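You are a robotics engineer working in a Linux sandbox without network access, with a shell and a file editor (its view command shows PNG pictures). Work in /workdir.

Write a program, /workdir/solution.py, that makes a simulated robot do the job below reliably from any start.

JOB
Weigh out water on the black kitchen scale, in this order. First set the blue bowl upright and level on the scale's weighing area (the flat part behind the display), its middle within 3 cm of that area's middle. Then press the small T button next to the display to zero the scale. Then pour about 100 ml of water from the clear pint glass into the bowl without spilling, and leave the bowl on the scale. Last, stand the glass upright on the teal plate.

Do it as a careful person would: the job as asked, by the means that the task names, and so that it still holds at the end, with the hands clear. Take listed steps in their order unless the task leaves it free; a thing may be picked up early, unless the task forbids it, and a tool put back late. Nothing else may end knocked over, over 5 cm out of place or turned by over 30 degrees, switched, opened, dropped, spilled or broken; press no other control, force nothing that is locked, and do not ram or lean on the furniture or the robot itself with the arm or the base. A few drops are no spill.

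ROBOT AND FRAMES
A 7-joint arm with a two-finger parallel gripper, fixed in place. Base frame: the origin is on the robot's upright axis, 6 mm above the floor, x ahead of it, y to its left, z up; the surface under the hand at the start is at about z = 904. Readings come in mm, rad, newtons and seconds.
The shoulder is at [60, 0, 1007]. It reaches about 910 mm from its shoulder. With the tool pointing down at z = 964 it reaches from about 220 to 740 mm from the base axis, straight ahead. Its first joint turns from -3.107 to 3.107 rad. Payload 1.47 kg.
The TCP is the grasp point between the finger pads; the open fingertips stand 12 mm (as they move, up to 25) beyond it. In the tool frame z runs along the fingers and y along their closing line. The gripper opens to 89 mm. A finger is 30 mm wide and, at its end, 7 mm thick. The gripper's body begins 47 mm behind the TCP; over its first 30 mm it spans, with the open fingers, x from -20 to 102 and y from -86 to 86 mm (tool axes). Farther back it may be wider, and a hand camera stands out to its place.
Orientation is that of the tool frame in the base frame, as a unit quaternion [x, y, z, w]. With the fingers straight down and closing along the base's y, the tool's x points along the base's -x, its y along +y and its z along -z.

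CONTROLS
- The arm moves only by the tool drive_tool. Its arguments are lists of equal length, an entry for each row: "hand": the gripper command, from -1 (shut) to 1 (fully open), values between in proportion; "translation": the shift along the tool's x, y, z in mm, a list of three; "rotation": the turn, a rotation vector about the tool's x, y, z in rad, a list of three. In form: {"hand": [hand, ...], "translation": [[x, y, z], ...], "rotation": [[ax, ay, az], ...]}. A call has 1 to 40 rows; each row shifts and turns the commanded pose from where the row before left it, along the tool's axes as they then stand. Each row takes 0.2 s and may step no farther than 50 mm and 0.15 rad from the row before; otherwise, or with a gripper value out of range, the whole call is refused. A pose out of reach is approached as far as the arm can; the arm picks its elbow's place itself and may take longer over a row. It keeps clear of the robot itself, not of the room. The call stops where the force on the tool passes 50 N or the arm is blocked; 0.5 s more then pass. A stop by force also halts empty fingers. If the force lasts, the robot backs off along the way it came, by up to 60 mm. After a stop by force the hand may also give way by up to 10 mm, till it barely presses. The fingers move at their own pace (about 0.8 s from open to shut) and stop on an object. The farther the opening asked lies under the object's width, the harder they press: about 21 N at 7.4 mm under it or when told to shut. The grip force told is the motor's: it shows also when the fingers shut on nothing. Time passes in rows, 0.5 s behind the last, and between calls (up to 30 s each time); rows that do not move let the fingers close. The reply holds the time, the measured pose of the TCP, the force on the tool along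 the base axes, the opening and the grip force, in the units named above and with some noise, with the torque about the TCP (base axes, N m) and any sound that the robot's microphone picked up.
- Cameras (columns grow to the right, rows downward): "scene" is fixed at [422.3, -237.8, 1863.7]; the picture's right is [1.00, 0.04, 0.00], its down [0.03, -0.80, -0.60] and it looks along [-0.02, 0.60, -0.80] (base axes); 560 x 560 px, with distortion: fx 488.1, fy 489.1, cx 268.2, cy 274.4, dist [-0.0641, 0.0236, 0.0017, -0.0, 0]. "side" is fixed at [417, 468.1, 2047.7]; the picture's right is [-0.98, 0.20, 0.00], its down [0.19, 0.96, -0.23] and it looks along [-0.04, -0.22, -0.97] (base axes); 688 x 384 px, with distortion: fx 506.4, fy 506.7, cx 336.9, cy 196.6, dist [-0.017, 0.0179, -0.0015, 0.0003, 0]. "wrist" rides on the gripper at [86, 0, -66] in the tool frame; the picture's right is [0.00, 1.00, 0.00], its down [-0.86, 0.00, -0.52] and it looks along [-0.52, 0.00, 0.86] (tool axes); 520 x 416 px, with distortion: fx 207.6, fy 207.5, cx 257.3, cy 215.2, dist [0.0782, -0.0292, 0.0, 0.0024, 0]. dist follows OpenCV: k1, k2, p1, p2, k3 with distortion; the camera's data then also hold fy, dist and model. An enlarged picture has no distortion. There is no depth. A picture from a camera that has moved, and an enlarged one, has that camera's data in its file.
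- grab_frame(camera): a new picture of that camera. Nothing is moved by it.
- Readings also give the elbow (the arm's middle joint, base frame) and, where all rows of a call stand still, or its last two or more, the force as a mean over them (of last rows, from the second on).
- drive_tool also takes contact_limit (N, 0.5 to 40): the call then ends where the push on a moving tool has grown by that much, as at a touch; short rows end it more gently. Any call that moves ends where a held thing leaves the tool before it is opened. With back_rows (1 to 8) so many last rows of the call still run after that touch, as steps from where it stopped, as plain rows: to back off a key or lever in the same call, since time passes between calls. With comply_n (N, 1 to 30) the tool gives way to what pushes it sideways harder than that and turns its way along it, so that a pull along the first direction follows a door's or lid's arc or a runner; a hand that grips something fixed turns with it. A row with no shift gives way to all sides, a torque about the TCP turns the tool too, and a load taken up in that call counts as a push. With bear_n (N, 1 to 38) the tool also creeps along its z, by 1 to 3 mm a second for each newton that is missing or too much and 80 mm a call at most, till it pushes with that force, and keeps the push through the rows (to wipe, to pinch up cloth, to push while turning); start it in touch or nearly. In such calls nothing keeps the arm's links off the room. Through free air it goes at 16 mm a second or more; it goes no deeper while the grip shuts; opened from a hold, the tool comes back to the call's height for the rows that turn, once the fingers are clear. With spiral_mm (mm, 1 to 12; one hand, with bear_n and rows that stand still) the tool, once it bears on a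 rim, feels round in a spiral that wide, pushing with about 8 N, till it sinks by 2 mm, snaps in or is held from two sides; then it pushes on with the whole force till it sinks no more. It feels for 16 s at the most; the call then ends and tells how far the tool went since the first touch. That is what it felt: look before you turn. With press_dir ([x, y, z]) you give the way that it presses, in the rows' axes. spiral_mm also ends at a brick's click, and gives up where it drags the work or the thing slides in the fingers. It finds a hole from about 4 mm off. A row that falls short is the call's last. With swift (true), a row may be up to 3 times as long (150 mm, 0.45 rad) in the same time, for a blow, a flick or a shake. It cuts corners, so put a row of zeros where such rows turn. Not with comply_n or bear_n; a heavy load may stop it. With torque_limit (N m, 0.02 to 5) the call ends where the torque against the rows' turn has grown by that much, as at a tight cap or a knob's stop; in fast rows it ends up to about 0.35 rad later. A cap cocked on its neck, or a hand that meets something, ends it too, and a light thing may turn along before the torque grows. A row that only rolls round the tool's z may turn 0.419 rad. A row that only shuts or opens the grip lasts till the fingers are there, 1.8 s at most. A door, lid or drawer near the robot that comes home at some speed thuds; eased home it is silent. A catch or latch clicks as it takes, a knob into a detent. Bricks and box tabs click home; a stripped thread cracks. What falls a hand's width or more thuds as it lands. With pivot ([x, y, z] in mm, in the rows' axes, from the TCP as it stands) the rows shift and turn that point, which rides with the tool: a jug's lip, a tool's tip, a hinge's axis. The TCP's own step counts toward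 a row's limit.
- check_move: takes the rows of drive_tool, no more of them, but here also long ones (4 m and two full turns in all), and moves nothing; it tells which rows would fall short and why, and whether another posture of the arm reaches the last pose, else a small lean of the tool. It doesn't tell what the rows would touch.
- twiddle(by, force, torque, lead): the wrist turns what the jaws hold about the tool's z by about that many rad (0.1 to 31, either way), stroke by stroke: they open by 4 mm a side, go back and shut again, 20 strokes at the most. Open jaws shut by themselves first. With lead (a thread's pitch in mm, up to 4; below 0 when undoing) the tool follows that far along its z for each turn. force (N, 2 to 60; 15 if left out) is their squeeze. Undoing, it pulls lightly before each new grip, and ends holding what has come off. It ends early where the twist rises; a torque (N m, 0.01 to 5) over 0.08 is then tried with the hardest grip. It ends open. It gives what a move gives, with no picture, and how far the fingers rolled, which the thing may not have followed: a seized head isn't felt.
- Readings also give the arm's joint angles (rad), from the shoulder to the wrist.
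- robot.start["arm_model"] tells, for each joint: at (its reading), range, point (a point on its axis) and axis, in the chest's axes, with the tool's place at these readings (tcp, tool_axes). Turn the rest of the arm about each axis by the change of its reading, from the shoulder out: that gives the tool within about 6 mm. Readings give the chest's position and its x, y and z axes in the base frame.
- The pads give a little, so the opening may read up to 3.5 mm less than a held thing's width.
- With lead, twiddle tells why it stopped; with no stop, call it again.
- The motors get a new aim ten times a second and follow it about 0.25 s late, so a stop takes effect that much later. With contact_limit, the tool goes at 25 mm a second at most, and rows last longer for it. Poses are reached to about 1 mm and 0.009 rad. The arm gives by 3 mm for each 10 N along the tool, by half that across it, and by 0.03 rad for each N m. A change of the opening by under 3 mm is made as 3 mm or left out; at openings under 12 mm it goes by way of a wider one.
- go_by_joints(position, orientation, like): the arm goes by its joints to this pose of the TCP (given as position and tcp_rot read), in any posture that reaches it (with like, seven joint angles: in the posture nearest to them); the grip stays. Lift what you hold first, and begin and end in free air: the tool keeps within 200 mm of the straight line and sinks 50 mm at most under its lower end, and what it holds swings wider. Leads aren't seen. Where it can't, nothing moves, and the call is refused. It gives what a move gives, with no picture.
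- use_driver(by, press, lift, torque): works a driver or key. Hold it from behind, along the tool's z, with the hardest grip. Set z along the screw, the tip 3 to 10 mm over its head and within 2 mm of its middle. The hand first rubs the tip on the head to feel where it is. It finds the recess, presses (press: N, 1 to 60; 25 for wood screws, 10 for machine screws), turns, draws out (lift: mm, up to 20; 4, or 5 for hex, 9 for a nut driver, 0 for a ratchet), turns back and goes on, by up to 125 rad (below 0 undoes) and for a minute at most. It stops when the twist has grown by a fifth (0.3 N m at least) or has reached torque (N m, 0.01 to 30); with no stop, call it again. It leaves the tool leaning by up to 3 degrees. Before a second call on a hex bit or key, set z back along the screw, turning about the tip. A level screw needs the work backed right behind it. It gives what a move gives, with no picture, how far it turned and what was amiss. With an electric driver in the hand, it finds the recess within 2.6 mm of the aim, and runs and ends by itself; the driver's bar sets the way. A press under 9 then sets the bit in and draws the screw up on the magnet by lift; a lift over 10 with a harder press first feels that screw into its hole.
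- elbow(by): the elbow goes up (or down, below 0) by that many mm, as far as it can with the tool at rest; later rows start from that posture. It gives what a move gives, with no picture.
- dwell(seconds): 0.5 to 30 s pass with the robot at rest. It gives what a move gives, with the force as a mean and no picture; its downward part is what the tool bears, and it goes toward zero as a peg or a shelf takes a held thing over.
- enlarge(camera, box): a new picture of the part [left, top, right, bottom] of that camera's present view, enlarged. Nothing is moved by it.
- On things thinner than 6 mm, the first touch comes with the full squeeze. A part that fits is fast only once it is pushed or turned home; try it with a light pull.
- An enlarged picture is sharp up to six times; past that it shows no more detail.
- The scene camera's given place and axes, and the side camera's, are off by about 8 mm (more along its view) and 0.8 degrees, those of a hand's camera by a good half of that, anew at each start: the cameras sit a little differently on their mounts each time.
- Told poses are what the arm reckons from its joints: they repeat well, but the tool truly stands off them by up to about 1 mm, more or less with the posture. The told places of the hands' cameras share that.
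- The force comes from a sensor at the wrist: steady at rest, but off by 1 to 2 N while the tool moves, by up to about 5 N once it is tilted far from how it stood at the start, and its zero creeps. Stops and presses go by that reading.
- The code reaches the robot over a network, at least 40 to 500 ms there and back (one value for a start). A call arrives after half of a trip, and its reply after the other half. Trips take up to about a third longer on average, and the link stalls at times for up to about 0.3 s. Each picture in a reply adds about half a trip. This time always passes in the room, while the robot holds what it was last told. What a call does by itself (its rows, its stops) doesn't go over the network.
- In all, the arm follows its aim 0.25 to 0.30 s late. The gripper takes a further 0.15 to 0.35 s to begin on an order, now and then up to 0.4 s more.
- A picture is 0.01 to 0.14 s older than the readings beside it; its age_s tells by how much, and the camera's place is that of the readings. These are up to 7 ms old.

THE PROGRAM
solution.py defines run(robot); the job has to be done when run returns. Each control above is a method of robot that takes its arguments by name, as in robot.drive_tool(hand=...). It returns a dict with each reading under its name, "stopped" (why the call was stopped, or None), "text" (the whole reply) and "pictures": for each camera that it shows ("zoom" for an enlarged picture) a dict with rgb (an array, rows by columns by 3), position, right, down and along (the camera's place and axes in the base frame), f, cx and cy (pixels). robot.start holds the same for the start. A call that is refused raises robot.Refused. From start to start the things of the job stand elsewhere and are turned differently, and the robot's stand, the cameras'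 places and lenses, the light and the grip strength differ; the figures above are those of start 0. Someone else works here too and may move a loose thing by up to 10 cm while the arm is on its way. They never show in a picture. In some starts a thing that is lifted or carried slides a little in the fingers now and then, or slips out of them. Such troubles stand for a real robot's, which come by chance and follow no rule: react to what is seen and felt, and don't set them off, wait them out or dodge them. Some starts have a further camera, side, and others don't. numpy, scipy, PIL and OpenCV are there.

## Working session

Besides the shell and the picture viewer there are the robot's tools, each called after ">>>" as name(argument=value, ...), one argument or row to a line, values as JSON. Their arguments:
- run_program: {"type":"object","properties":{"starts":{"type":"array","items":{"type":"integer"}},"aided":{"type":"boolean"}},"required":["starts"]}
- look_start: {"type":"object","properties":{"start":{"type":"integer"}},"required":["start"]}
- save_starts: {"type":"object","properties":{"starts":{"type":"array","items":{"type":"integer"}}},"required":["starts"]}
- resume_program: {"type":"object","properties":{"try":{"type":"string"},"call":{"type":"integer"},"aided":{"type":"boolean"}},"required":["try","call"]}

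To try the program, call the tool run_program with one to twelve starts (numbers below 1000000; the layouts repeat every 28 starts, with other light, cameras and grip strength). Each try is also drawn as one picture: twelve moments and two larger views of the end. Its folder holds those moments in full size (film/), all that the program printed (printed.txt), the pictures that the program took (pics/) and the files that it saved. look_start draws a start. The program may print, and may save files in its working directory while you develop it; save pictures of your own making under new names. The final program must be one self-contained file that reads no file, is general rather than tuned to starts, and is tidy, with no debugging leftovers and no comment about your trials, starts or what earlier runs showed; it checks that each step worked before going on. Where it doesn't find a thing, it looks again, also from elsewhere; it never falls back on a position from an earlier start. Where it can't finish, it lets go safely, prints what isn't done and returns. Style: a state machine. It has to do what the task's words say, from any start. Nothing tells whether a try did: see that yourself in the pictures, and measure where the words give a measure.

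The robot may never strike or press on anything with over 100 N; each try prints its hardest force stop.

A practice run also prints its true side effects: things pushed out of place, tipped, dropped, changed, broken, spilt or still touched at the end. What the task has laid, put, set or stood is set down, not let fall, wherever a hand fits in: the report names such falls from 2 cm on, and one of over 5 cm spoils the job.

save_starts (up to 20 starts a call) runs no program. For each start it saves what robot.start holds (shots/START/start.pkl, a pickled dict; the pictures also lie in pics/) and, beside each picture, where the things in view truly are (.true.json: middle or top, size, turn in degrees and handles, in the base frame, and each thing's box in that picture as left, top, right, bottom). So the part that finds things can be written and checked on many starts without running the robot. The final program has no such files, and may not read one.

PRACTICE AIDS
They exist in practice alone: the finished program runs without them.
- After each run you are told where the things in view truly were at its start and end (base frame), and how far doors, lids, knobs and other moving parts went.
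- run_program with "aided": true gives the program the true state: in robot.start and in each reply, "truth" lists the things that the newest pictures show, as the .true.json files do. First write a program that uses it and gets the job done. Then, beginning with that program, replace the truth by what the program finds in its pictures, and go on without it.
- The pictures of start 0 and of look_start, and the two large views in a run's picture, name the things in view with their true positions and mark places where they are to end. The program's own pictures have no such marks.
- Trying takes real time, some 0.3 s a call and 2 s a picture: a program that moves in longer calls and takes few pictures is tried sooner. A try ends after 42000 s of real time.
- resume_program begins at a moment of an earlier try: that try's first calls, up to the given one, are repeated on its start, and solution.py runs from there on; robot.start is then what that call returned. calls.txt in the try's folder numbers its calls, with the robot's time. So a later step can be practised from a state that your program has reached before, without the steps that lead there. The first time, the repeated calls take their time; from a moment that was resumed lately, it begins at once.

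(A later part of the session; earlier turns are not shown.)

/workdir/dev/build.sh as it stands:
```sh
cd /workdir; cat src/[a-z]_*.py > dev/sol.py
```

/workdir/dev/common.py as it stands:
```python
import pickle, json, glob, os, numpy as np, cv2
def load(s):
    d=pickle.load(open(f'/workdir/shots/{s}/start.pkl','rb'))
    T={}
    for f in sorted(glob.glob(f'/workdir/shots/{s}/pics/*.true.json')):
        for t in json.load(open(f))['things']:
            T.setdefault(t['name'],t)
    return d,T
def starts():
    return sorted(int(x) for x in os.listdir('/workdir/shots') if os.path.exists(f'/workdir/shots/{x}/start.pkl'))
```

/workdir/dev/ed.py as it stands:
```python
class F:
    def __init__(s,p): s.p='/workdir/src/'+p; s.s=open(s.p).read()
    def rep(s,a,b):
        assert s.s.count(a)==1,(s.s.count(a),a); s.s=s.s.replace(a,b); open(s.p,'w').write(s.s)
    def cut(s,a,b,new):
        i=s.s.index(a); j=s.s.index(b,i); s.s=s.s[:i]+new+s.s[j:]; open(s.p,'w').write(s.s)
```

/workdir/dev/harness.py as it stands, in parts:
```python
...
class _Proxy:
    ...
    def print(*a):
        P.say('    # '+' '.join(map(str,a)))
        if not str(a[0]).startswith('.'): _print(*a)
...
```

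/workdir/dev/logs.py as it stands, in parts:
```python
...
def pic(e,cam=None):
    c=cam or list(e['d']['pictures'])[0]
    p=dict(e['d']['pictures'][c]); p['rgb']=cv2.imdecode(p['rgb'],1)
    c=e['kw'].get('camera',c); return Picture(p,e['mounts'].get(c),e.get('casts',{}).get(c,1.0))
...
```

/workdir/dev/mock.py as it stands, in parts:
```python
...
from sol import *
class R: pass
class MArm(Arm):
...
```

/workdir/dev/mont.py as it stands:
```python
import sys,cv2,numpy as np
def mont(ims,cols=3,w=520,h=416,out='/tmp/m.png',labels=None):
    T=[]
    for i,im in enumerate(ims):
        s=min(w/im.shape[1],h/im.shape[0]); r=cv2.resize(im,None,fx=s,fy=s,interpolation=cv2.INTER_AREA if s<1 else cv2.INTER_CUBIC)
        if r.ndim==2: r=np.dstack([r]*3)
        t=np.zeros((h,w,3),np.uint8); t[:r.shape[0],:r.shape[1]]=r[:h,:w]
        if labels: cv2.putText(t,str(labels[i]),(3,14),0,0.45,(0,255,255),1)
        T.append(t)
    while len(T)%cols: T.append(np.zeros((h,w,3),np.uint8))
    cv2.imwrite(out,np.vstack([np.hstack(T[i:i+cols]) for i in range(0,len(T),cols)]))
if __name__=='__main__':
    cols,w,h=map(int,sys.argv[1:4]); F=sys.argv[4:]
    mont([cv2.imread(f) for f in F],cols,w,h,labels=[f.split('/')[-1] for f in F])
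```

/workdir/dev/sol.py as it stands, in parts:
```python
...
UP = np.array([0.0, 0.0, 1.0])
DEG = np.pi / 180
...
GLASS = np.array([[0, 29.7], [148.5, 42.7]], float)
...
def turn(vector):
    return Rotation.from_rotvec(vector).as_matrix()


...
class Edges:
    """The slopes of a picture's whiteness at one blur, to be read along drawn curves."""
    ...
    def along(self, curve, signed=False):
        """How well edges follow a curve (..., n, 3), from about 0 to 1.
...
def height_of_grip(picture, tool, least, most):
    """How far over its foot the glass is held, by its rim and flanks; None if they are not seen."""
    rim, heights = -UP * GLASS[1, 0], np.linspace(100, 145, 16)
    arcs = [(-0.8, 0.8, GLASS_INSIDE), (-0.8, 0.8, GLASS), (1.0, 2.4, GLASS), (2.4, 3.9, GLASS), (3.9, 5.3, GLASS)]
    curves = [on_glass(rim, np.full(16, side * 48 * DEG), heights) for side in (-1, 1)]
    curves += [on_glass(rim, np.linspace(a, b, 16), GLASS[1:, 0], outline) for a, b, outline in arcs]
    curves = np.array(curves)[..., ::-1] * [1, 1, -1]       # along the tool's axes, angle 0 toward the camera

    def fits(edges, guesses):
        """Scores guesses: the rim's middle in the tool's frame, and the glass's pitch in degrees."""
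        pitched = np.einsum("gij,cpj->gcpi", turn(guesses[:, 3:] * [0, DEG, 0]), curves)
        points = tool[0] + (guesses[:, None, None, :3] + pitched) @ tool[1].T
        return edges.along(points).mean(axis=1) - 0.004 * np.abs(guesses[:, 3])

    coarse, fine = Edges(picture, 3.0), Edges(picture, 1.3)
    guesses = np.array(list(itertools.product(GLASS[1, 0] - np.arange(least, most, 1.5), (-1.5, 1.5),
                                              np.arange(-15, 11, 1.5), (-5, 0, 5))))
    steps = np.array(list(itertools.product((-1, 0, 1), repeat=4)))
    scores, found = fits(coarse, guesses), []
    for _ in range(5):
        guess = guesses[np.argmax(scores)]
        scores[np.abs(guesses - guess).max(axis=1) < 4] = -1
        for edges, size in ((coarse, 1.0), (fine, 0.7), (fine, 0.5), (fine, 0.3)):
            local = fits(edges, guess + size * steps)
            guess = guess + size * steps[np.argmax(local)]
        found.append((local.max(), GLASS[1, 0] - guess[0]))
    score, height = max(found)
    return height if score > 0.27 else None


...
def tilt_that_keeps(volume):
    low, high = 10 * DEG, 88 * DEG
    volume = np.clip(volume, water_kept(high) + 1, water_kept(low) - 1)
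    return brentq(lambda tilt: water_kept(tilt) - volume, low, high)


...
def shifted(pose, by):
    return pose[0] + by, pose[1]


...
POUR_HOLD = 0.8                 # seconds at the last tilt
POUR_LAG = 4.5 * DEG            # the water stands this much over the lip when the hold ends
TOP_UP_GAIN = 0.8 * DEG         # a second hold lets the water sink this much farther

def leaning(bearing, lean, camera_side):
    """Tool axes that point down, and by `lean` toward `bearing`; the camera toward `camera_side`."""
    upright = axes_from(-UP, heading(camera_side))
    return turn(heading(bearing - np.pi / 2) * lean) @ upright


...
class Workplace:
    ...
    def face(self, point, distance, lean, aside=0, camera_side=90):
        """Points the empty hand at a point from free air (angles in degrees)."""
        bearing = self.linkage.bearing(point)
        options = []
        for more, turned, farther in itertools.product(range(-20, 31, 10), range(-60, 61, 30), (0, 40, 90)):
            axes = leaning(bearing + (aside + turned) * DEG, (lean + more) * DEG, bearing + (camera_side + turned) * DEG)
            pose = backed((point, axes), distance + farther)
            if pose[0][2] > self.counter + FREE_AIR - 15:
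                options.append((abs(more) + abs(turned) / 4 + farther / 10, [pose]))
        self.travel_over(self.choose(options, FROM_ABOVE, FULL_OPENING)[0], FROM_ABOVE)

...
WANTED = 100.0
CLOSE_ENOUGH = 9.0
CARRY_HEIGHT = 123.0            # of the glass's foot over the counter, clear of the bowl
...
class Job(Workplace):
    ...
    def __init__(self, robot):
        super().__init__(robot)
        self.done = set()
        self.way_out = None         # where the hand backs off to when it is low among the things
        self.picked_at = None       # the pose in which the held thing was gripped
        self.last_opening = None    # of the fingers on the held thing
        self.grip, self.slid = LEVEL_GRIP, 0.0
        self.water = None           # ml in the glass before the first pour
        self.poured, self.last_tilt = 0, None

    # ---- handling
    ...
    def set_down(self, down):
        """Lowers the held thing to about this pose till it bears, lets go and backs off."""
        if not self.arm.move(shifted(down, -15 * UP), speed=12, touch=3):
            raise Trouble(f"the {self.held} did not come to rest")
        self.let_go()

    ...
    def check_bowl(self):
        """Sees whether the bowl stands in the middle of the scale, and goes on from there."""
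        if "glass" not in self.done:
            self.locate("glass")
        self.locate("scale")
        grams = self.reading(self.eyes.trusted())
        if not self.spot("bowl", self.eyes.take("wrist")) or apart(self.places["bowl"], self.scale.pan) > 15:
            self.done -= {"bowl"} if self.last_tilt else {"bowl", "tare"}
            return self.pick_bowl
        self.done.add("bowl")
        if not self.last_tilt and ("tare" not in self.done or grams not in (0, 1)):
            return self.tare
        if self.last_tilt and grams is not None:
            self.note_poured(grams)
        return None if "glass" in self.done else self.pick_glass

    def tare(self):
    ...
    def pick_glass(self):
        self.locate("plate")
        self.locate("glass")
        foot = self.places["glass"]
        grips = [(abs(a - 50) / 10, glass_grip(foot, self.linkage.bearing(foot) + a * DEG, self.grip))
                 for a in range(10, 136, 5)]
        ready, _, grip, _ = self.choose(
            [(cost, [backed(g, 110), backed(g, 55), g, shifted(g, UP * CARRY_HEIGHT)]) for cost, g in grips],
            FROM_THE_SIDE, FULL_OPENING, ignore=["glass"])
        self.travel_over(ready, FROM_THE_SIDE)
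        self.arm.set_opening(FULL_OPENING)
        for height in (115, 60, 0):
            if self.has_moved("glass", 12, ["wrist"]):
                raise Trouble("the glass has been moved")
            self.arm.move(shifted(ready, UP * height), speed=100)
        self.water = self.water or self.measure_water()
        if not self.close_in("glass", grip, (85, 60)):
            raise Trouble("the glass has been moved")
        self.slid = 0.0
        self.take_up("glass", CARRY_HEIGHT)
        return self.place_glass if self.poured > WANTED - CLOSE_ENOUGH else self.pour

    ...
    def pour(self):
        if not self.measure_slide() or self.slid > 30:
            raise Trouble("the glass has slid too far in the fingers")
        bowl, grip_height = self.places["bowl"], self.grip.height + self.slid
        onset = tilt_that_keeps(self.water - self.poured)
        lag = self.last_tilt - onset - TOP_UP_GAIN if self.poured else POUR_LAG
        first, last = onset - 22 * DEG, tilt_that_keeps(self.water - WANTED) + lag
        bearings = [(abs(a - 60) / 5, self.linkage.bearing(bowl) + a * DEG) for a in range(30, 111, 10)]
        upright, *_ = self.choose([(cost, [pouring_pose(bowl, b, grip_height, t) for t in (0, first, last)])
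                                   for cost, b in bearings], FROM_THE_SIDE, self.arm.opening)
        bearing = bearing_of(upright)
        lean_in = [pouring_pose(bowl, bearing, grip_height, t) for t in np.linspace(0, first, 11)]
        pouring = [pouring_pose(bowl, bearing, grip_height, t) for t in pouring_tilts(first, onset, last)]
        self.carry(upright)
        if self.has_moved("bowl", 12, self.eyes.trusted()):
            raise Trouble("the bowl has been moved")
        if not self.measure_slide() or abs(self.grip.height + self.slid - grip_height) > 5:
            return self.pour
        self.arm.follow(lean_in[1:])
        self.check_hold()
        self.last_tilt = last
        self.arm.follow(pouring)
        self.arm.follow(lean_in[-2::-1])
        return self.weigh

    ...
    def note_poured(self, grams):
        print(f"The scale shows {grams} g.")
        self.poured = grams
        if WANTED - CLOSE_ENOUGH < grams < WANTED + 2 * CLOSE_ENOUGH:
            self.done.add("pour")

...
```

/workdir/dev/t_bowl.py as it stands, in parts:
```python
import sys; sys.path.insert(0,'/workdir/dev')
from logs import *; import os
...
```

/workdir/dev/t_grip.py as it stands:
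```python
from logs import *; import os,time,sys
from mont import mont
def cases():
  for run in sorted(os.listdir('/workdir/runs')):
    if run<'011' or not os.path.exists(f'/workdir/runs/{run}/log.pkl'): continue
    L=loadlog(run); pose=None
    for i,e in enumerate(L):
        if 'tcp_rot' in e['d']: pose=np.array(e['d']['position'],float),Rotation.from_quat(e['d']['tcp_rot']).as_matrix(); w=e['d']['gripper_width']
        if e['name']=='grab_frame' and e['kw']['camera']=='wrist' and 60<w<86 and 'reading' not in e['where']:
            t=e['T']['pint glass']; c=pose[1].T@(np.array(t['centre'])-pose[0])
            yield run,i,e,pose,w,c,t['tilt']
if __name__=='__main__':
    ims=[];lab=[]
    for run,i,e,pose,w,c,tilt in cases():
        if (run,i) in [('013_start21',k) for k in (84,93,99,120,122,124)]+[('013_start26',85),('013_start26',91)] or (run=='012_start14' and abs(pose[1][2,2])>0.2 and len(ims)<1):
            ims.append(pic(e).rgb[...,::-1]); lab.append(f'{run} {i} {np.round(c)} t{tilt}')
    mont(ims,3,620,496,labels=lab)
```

View /tmp/m.png

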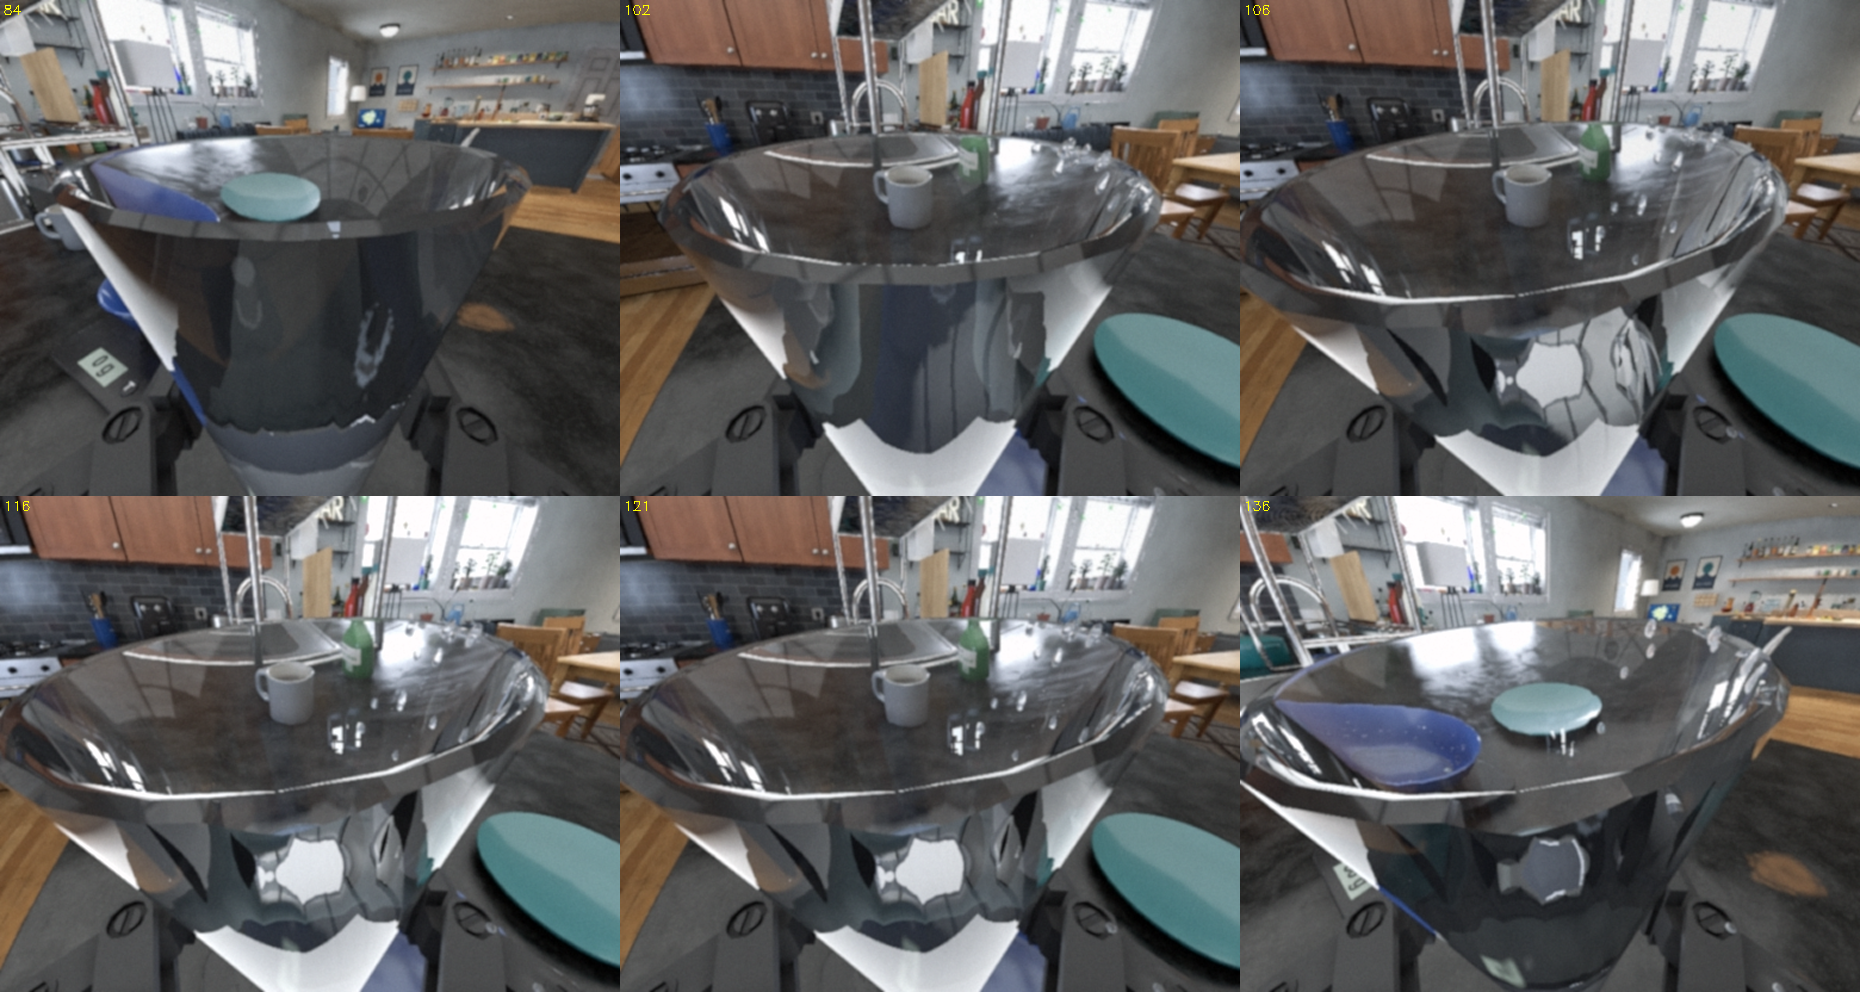

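```bash
cd /workdir/dev && cat > /tmp/e4.py <<'EOF'
import sys; sys.path.insert(0,'/workdir/dev')
from ed import F
f=F('h_job.py')
f.rep("POUR_LAG = 4.5","POUR_LAG = 4.6")
f.rep("TOP_UP_GAIN = 0.8 * DEG ","TOP_UP_GAIN = 1.0 * DEG ")
f.rep("CLOSE_ENOUGH = 9.0","CLOSE_ENOUGH = 10.0")
f.rep('''        lag = self.last_tilt - onset - TOP_UP_GAIN if self.poured else POUR_LAG
''','''        lag = self.lag - TOP_UP_GAIN if self.poured else self.lag
''')
f.rep('''        self.slid = 0.0
        self.take_up''','''        self.slid, self.lag = 0.0, POUR_LAG
        self.take_up''')
f.rep('''        self.poured, self.last_tilt = 0, None
''','''        self.poured, self.last_tilt, self.lag = 0, None, POUR_LAG
''')
f.rep('''                self.note_poured(grams)
                return self.place_glass''','''                self.note_poured(grams)
                self.lag = self.last_tilt - tilt_that_keeps(self.water - grams)
                return self.place_glass''')
f.rep("shifted(down, -15 * UP)","shifted(down, -22 * UP)")
f=F('d_glass.py')
f.cut('''    def fits(edges, guesses)''','''    scores, found =''','''    def fits(edges, guesses):
        """Scores guesses: the rim's middle in the tool's frame, and the glass's pitch and roll in degrees."""
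        leans = turn(np.insert(guesses[:, 3:], 0, 0, axis=1) * DEG)
        points = guesses[:, None, None, :3] + curves @ leans.transpose(0, 2, 1)[:, None]
        return edges.along(tool[0] + points @ tool[1].T).mean(axis=1) - 0.004 * np.abs(guesses[:, 3:]).sum(axis=1)

    coarse, fine = Edges(picture, 3.0), Edges(picture, 1.3)
    guesses = np.array([(GLASS[1, 0] - height, 1.3 * roll, ahead, pitch, roll)
                        for height in np.arange(least, most, 1.5) for ahead in np.arange(-15, 11, 1.5)
                        for pitch in (-5, 0, 5) for roll in (-3.5, -1, 1, 3.5)])
    steps = np.array(list(itertools.product((-1, 0, 1), repeat=5)))
''')
EOF
python3 /tmp/e4.py; sh build.sh; cat > t_grip2.py <<'EOF'
from t_grip import *
from multiprocessing import Pool
import sol
def one(c):
    run,i,e,pose,w,cc,tilt=c
    true=74.25-cc[0]
    P=pic(e); t=time.process_time(); a=height_of_grip(P,pose,true-6,true+26)
    return run,i,round(true),tilt,a and float(round(a-true,1)),round(time.process_time()-t,2)
C=[c for c in cases() if abs(c[3][1][2,2])<0.1 and c[0]>'012' and 'measure_slide' in c[2]['where']]
C=[c for k,c in enumerate(C) if k%3==0 or c[6]>2]
with Pool(2) as p: A=p.map(one,C)
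v=[a[4] for a in A]; print(len(v),v.count(None),np.percentile([x for x in v if x is not None],[0,5,50,95,100]))
print([a for a in A if None in a or abs(a[4])>3 or a[3]>2])
EOF
time python3 t_grip2.py
```

```text
138 0 [-6.7   -0.905  0.8    3.    14.4  ]
[('012_start15', 107, 70, 0, 3.2, 0.19), ('013_start21', 120, 91, 5, 0.5, 0.2), ('013_start21', 122, 91, 4, 0.8, 0.19), ('013_start21', 125, 90, 6, -0.4, 0.19), ('013_start21', 128, 89, 6, 0.7, 0.2), ('013_start23', 99, 69, 6, 1.0, 0.2), ('013_start23', 101, 69, 6, 0.8, 0.2), ('013_start23', 104, 69, 6, 0.5, 0.2), ('013_start23', 107, 69, 6, 0.5, 0.2), ('013_start24', 115, 70, 1, -6.7, 0.21), ('013_start26', 85, 122, 3, 2.5, 0.21), ('013_start26', 86, 122, 3, 2.1, 0.21), ('013_start26', 89, 122, 3, 0.9, 0.21), ('013_start26', 91, 126, 4, 0.3, 0.21), ('013_start28', 93, 72, 4, 2.3, 0.2), ('013_start28', 99, 73, 5, 2.5, 0.2), ('013_start28', 103, 73, 5, 3.0, 0.2), ('013_start28', 107, 73, 5, 2.1, 0.2), ('013_start28', 113, 73, 5, 2.2, 0.2), ('013_start28', 115, 73, 5, 3.3, 0.2), ('013_start28', 118, 73, 5, 3.4, 0.2), ('013_start28', 121, 73, 5, 2.5, 0.21), ('014_start30', 119, 71, 0, 3.6, 0.21), ('014_start36', 112, 79, 3, 0.5, 0.21), ('014_start36', 113, 79, 3, 0.5, 0.21), ('014_start36', 117, 79, 3, 0.0, 0.24), ('014_start36', 121, 75, 6, -0.8, 0.2), ('014_start36', 128, 73, 7, 0.7, 0.21), ('014_start36', 130, 74, 7, -0.3, 0.21), ('014_start36', 133, 74, 7, -0.4, 0.21), ('014_start36', 136, 74, 6, -0.5, 0.21), ('016_start29', 91, 72, 4, 2.3, 0.21), ('016_start29', 97, 72, 4, 2.0, 0.21), ('016_start29', 99, 72, 4, 2.3, 0.26), ('016_start29', 102, 72, 4, 2.2, 0.21), ('016_start29', 105, 71, 5, 2.3, 0.21), ('016_start42', 102, 72, 3, 1.2, 0.21), ('016_start42', 106, 70, 6, 2.0, 0.21), ('016_start42', 112, 70, 6, 1.5, 0.22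), ('016_start42', 116, 70, 6, 2.2, 0.22), ('016_start42', 117, 70, 6, 1.7, 0.22), ('016_start42', 121, 71, 6, 1.2, 0.22), ('016_start42', 122, 71, 6, 1.8, 0.22), ('016_start42', 126, 70, 6, 14.4, 0.22), ('016_start42', 130, 71, 6, 2.1, 0.21), ('016_start42', 136, 70, 6, 2.1, 0.22), ('016_start42', 137, 70, 6, 1.8, 0.21), ('016_start42', 140, 70, 6, 2.3, 0.21), ('016_start42', 142, 70, 6, 1.8, 0.22)]
real	0m16.870s
user	0m29.502s
sys	0m1.862s
```

```bash
cd /workdir/dev && python3 - <<'EOF'
from mont import *; import glob
F=sorted(glob.glob('/workdir/runs/016*/drops.png'))
mont([(255*(cv2.imread(f)/255)**0.7).astype(np.uint8) for f in F],4,480,440,labels=[f.split('/')[-2] for f in F])
EOF
```

```text
(no output)
```

View /tmp/m.png

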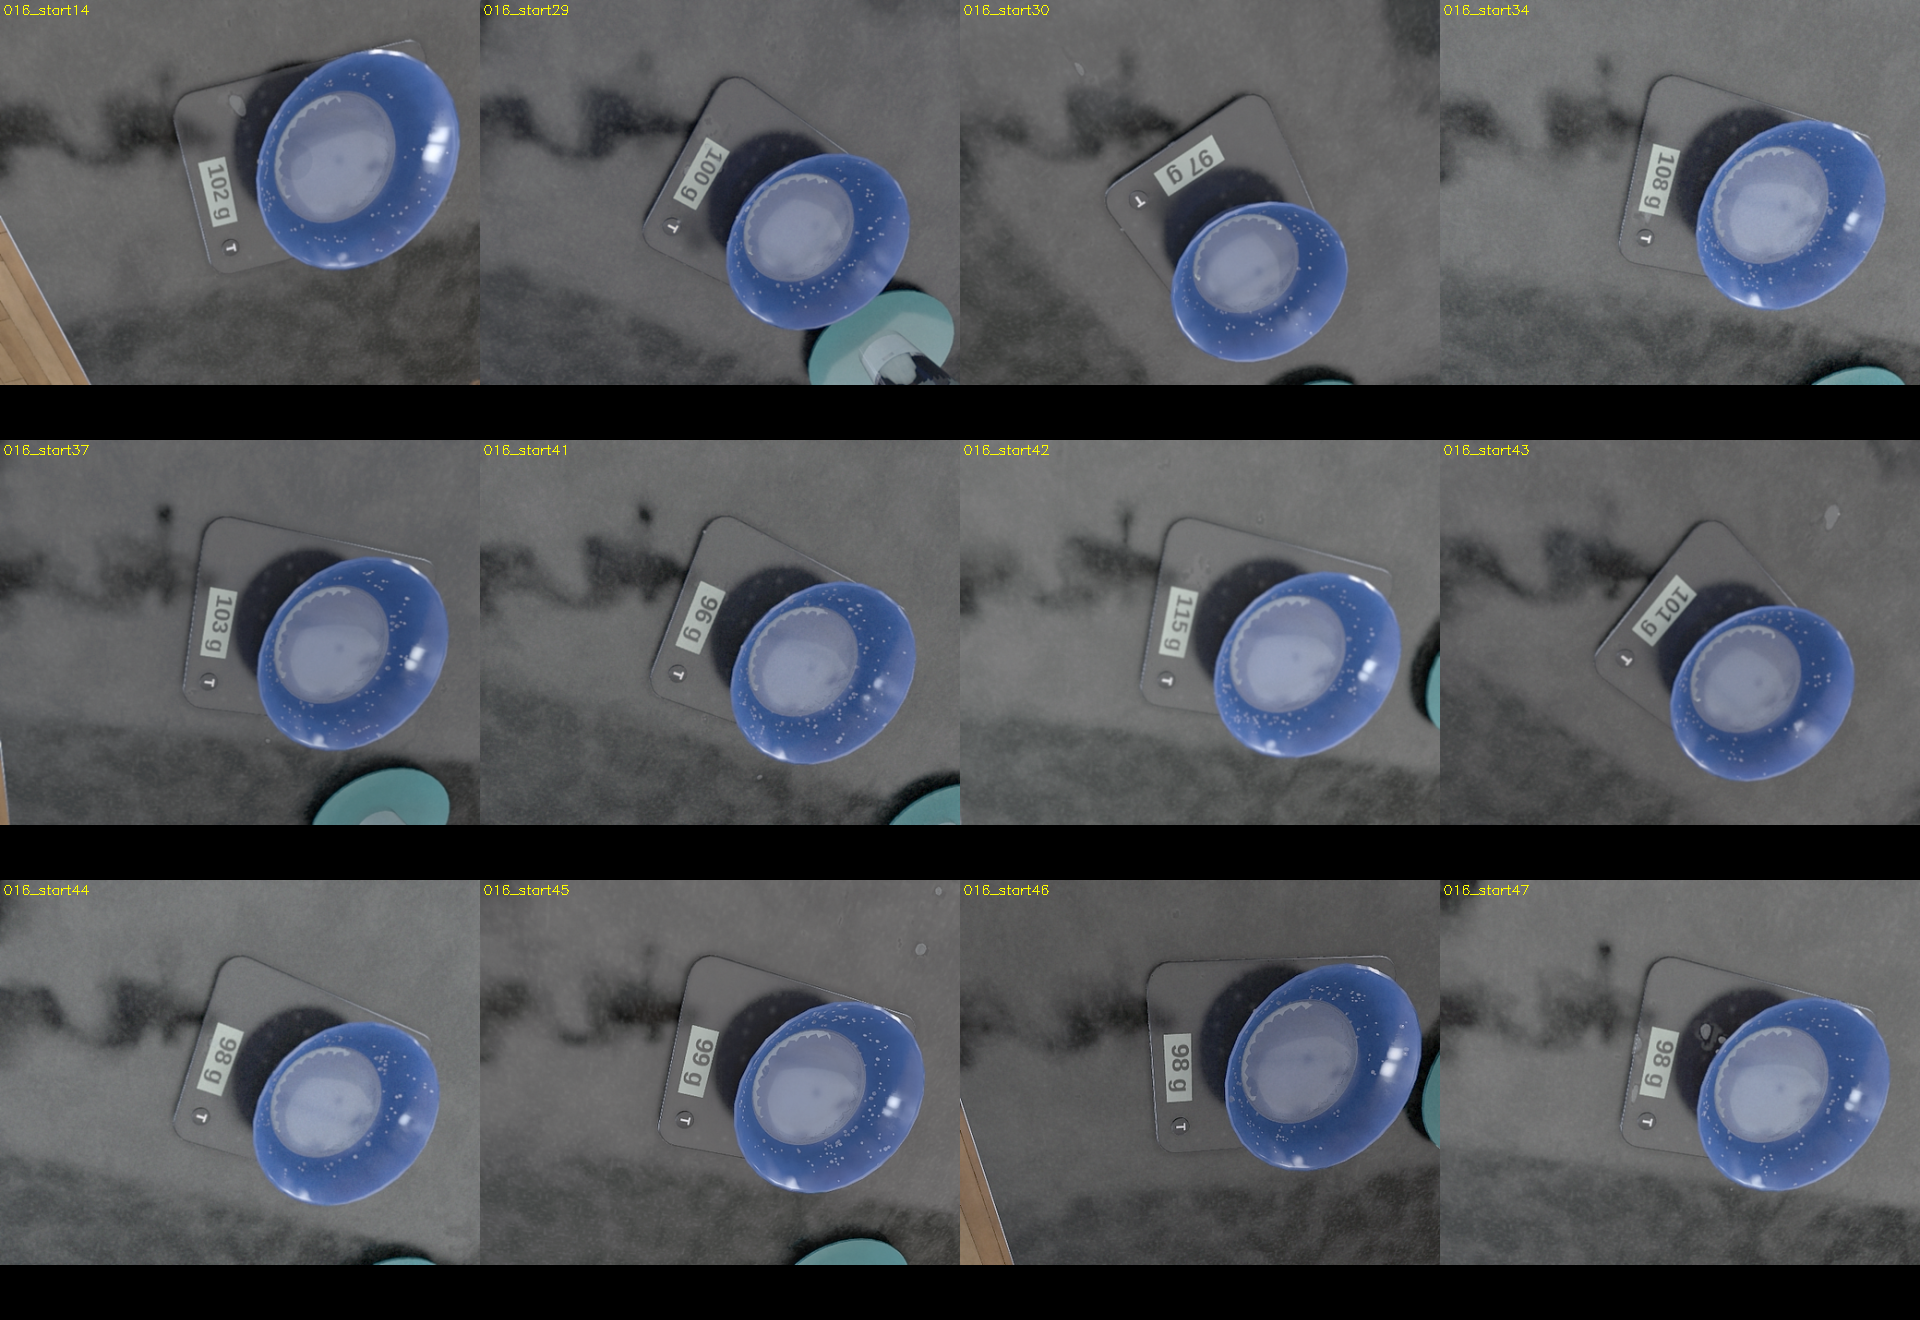

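```bash
cd /workdir && sh dev/build.sh && cp dev/sol.py solution.py && python3 -m pyflakes solution.py 2>&1 | head; awk 'length>120{print FILENAME":"FNR": "length}' solution.py; python3 - <<'EOF'
import ast,re
s=open('/workdir/solution.py').read(); t=ast.parse(s)
names=set()
for n in ast.walk(t):
    if isinstance(n,(ast.FunctionDef,ast.ClassDef)): names.add(n.name)
    if isinstance(n,ast.Name) and isinstance(n.ctx,ast.Store): names.add(n.id)
    if isinstance(n,ast.Attribute) and isinstance(n.ctx,ast.Store): names.add(n.attr)
    if isinstance(n,ast.alias): names.add(n.asname or n.name)
    if isinstance(n,ast.arg): names.add(n.arg)
print([n for n in names if len(re.findall(r'\b'+n+r'\b',s))<2])
EOF
wc solution.py; cd dev; tail -25 mock.py; timeout 500 python3 mock.py 0 2>&1 | tail -70 | cut -c1-150
```

```text
python3.13: No module named pyflakes
solution.py:973: 121
[]
 1432  7819 68113 solution.py
    def measure_slide(s): s.slid=s.gh-70; return True
    def recover(s): return None
def trial(st,rng=None):
    d,T=load(st); r=R(); r.start=d; J=M(r); J.arm=MArm(r); J.arm.job=J; J.notes=[]; J.least=(99,''); J.g=352; J.gh=70
    J.eyes.take=lambda c:None; J.eyes.mounts={'wrist':0}
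    t=T['kitchen scale pan']; J.note_scale(Scale(t['top'],t['yaw']*DEG)); J.counter=t['top'][2]-18
    J.T={n:np.array([*T[k]['centre'][:2],J.counter]) for n,k in {'bowl':'prep bowl','glass':'pint glass','plate':'side plate'}.items()}
    what=''
    if rng is not None:
        J.gh=rng.choice([70,92]); what=rng.choice(['bowl','glass','glass','plate']); rad={'bowl':80,'glass':43,'plate':95}
        while True:
            p=J.T[what]+heading(rng.uniform(0,6.3))*rng.uniform(60,100)
            if all(apart(p,J.T[n])>rad[n]+rad[what]+10 for n in rad if n!=what) and gap_to_scale(np.array([[*p,rad[what]]]),J.scale)>10 and apart(p,J.linkage.shoulder)>280: break
        J.T[what]=p; what+=' %s r%d'%(((p-J.scale.pan)@J.scale.axes)[:2].round(),apart(p,J.linkage.shoulder))
    J.places.update(J.T)
    def pr(x):
        if x.startswith('Trouble'):
            import traceback; J.notes.append(x+'>'.join(f.name for f in traceback.extract_tb(sys.exc_info()[2])[1:]))
    sol.print=pr
    t=time.time(); J.run()
    if J.notes or J.least[0]<9 or J.grip is STEEP_GRIP: print(st,what,J.grip.height,J.least,sorted(set(J.notes)),'%.1fs'%(time.time()-t),flush=True)
if __name__=='__main__':
    n=int(sys.argv[1])
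    for k in range(max(n,1)):
        for st in starts()[:27 if n else 99]: trial(st,np.random.default_rng(st+100*k) if n else None)
Traceback (most recent call last):
  File "/workdir/dev/sol.py", line 1414, in attempt
    return state()
  File "/workdir/dev/sol.py", line 1314, in pour
    if self.has_moved("bowl", 12, self.eyes.trusted()):
       ~~~~~~~~~~~~~~^^^^^^^^^^^^^^^^^^^^^^^^^^^^^^^^^
  File "/workdir/dev/sol.py", line 1048, in has_moved
    picture.black_out(glass_balls(self.arm.pose, LEVEL_GRIP.height)[:, :3])
    ^^^^^^^^^^^^^^^^^
AttributeError: 'NoneType' object has no attribute 'black_out'

During handling of the above exception, another exception occurred:

Traceback (most recent call last):
  File "/workdir/dev/mock.py", line 61, in <module>
    for st in starts()[:27 if n else 99]: trial(st,np.random.default_rng(st+100*k) if n else None)
                                          ~~~~~^^^^^^^^^^^^^^^^^^^^^^^^^^^^^^^^^^^^^^^^^^^^^^^^^^^
  File "/workdir/dev/mock.py", line 56, in trial
    t=time.time(); J.run()
                   ~~~~~^^
  File "/workdir/dev/sol.py", line 1423, in run
    state = self.attempt(state)
  File "/workdir/dev/sol.py", line 1415, in attempt
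    except (Trouble, self.arm.robot.Refused) as trouble:
                     ^^^^^^^^^^^^^^^^^^^^^^
AttributeError: 'R' object has no attribute 'Refused'
```

```bash
cd /workdir/dev && sed -i 's/^class R: pass/class R:\n    Refused=ZeroDivisionError\n    def black_out(s,p): pass/; s/J.eyes.take=lambda c:None/J.eyes.take=lambda c:R()/' mock.py && python3 - <<'EOF'
from ed import F
f=F('h_job.py')
f.rep('''            axes = leaning(bearing + (aside + turned) * DEG, (lean + more) * DEG, bearing + (camera_side + turned) * DEG)
''','''            toward = bearing + turned * DEG
            axes = leaning(toward + aside * DEG, (lean + more) * DEG, toward + camera_side * DEG)
''')
EOF
sh build.sh; cp sol.py ../solution.py; timeout 550 python3 mock.py 0 2>&1 | tail -70 | cut -c1-150
```

```text
0  70.0 (4, 'place_bowl') [] 0.8s
1  70.0 (4, 'place_bowl') [] 0.8s
2  70.0 (4, 'place_bowl') [] 0.9s
3  70.0 (4, 'place_bowl') [] 0.8s
4  70.0 (4, 'place_bowl') [] 0.9s
5  70.0 (4, 'place_bowl') [] 0.9s
6  70.0 (4, 'place_bowl') [] 0.8s
7  70.0 (4, 'place_bowl') [] 0.9s
8  70.0 (4, 'place_bowl') [] 0.9s
9  70.0 (4, 'place_bowl') [] 0.8s
10  70.0 (4, 'place_bowl') [] 0.8s
11  70.0 (4, 'place_bowl') [] 0.8s
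13  70.0 (4, 'place_bowl') [] 0.9s
14  85.0 (4, 'place_bowl') [] 1.1s
15  70.0 (4, 'place_bowl') ['noIK@pour'] 0.9s
16  70.0 (4, 'place_bowl') [] 0.8s
17  70.0 (4, 'place_bowl') [] 0.8s
18  70.0 (4, 'place_bowl') [] 0.9s
19  70.0 (4, 'place_bowl') [] 0.9s
20  70.0 (4, 'place_bowl') [] 0.9s
21  70.0 (4, 'place_bowl') [] 0.9s
22  70.0 (4, 'place_bowl') [] 0.9s
23  70.0 (4, 'place_bowl') [] 0.9s
24  70.0 (4, 'place_bowl') [] 0.9s
25  70.0 (4, 'place_bowl') ['noIK@pour'] 0.9s
26  70.0 (4, 'place_bowl') [] 0.9s
27  70.0 (4, 'place_bowl') [] 0.9s
28  70.0 (4, 'place_bowl') [] 0.9s
29  70.0 (4, 'place_bowl') [] 0.9s
30  70.0 (4, 'place_bowl') [] 1.2s
31  70.0 (4, 'place_bowl') [] 0.9s
32  70.0 (4, 'place_bowl') [] 0.9s
33  70.0 (4, 'place_bowl') [] 0.9s
34  70.0 (4, 'place_bowl') [] 0.9s
35  70.0 (4, 'place_bowl') [] 0.9s
36  70.0 (4, 'place_bowl') [] 0.9s
37  70.0 (4, 'place_bowl') [] 0.8s
38  70.0 (4, 'place_bowl') [] 0.9s
39  70.0 (4, 'place_bowl') [] 0.9s
41  70.0 (4, 'place_bowl') [] 0.9s
42  70.0 (4, 'place_bowl') [] 0.9s
43  70.0 (4, 'place_bowl') [] 0.9s
44  70.0 (4, 'place_bowl') [] 0.8s
45  70.0 (4, 'place_bowl') [] 0.8s
46  70.0 (4, 'place_bowl') [] 0.8s
47  70.0 (4, 'place_bowl') [] 0.9s
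48  70.0 (4, 'place_bowl') [] 0.8s
49  70.0 (4, 'place_bowl') [] 0.8s
50  70.0 (4, 'place_bowl') [] 0.8s
51  70.0 (4, 'place_bowl') [] 0.8s
52  70.0 (4, 'place_bowl') [] 0.8s
53  70.0 (4, 'place_bowl') [] 0.9s
54  70.0 (4, 'place_bowl') [] 0.9s
55  70.0 (4, 'place_bowl') [] 0.9s
56  70.0 (4, 'place_bowl') [] 0.9s
57  70.0 (4, 'place_bowl') [] 0.8s
58  70.0 (4, 'place_bowl') [] 0.9s
59  70.0 (4, 'place_bowl') [] 0.8s
60  70.0 (4, 'place_bowl') [] 0.8s
```

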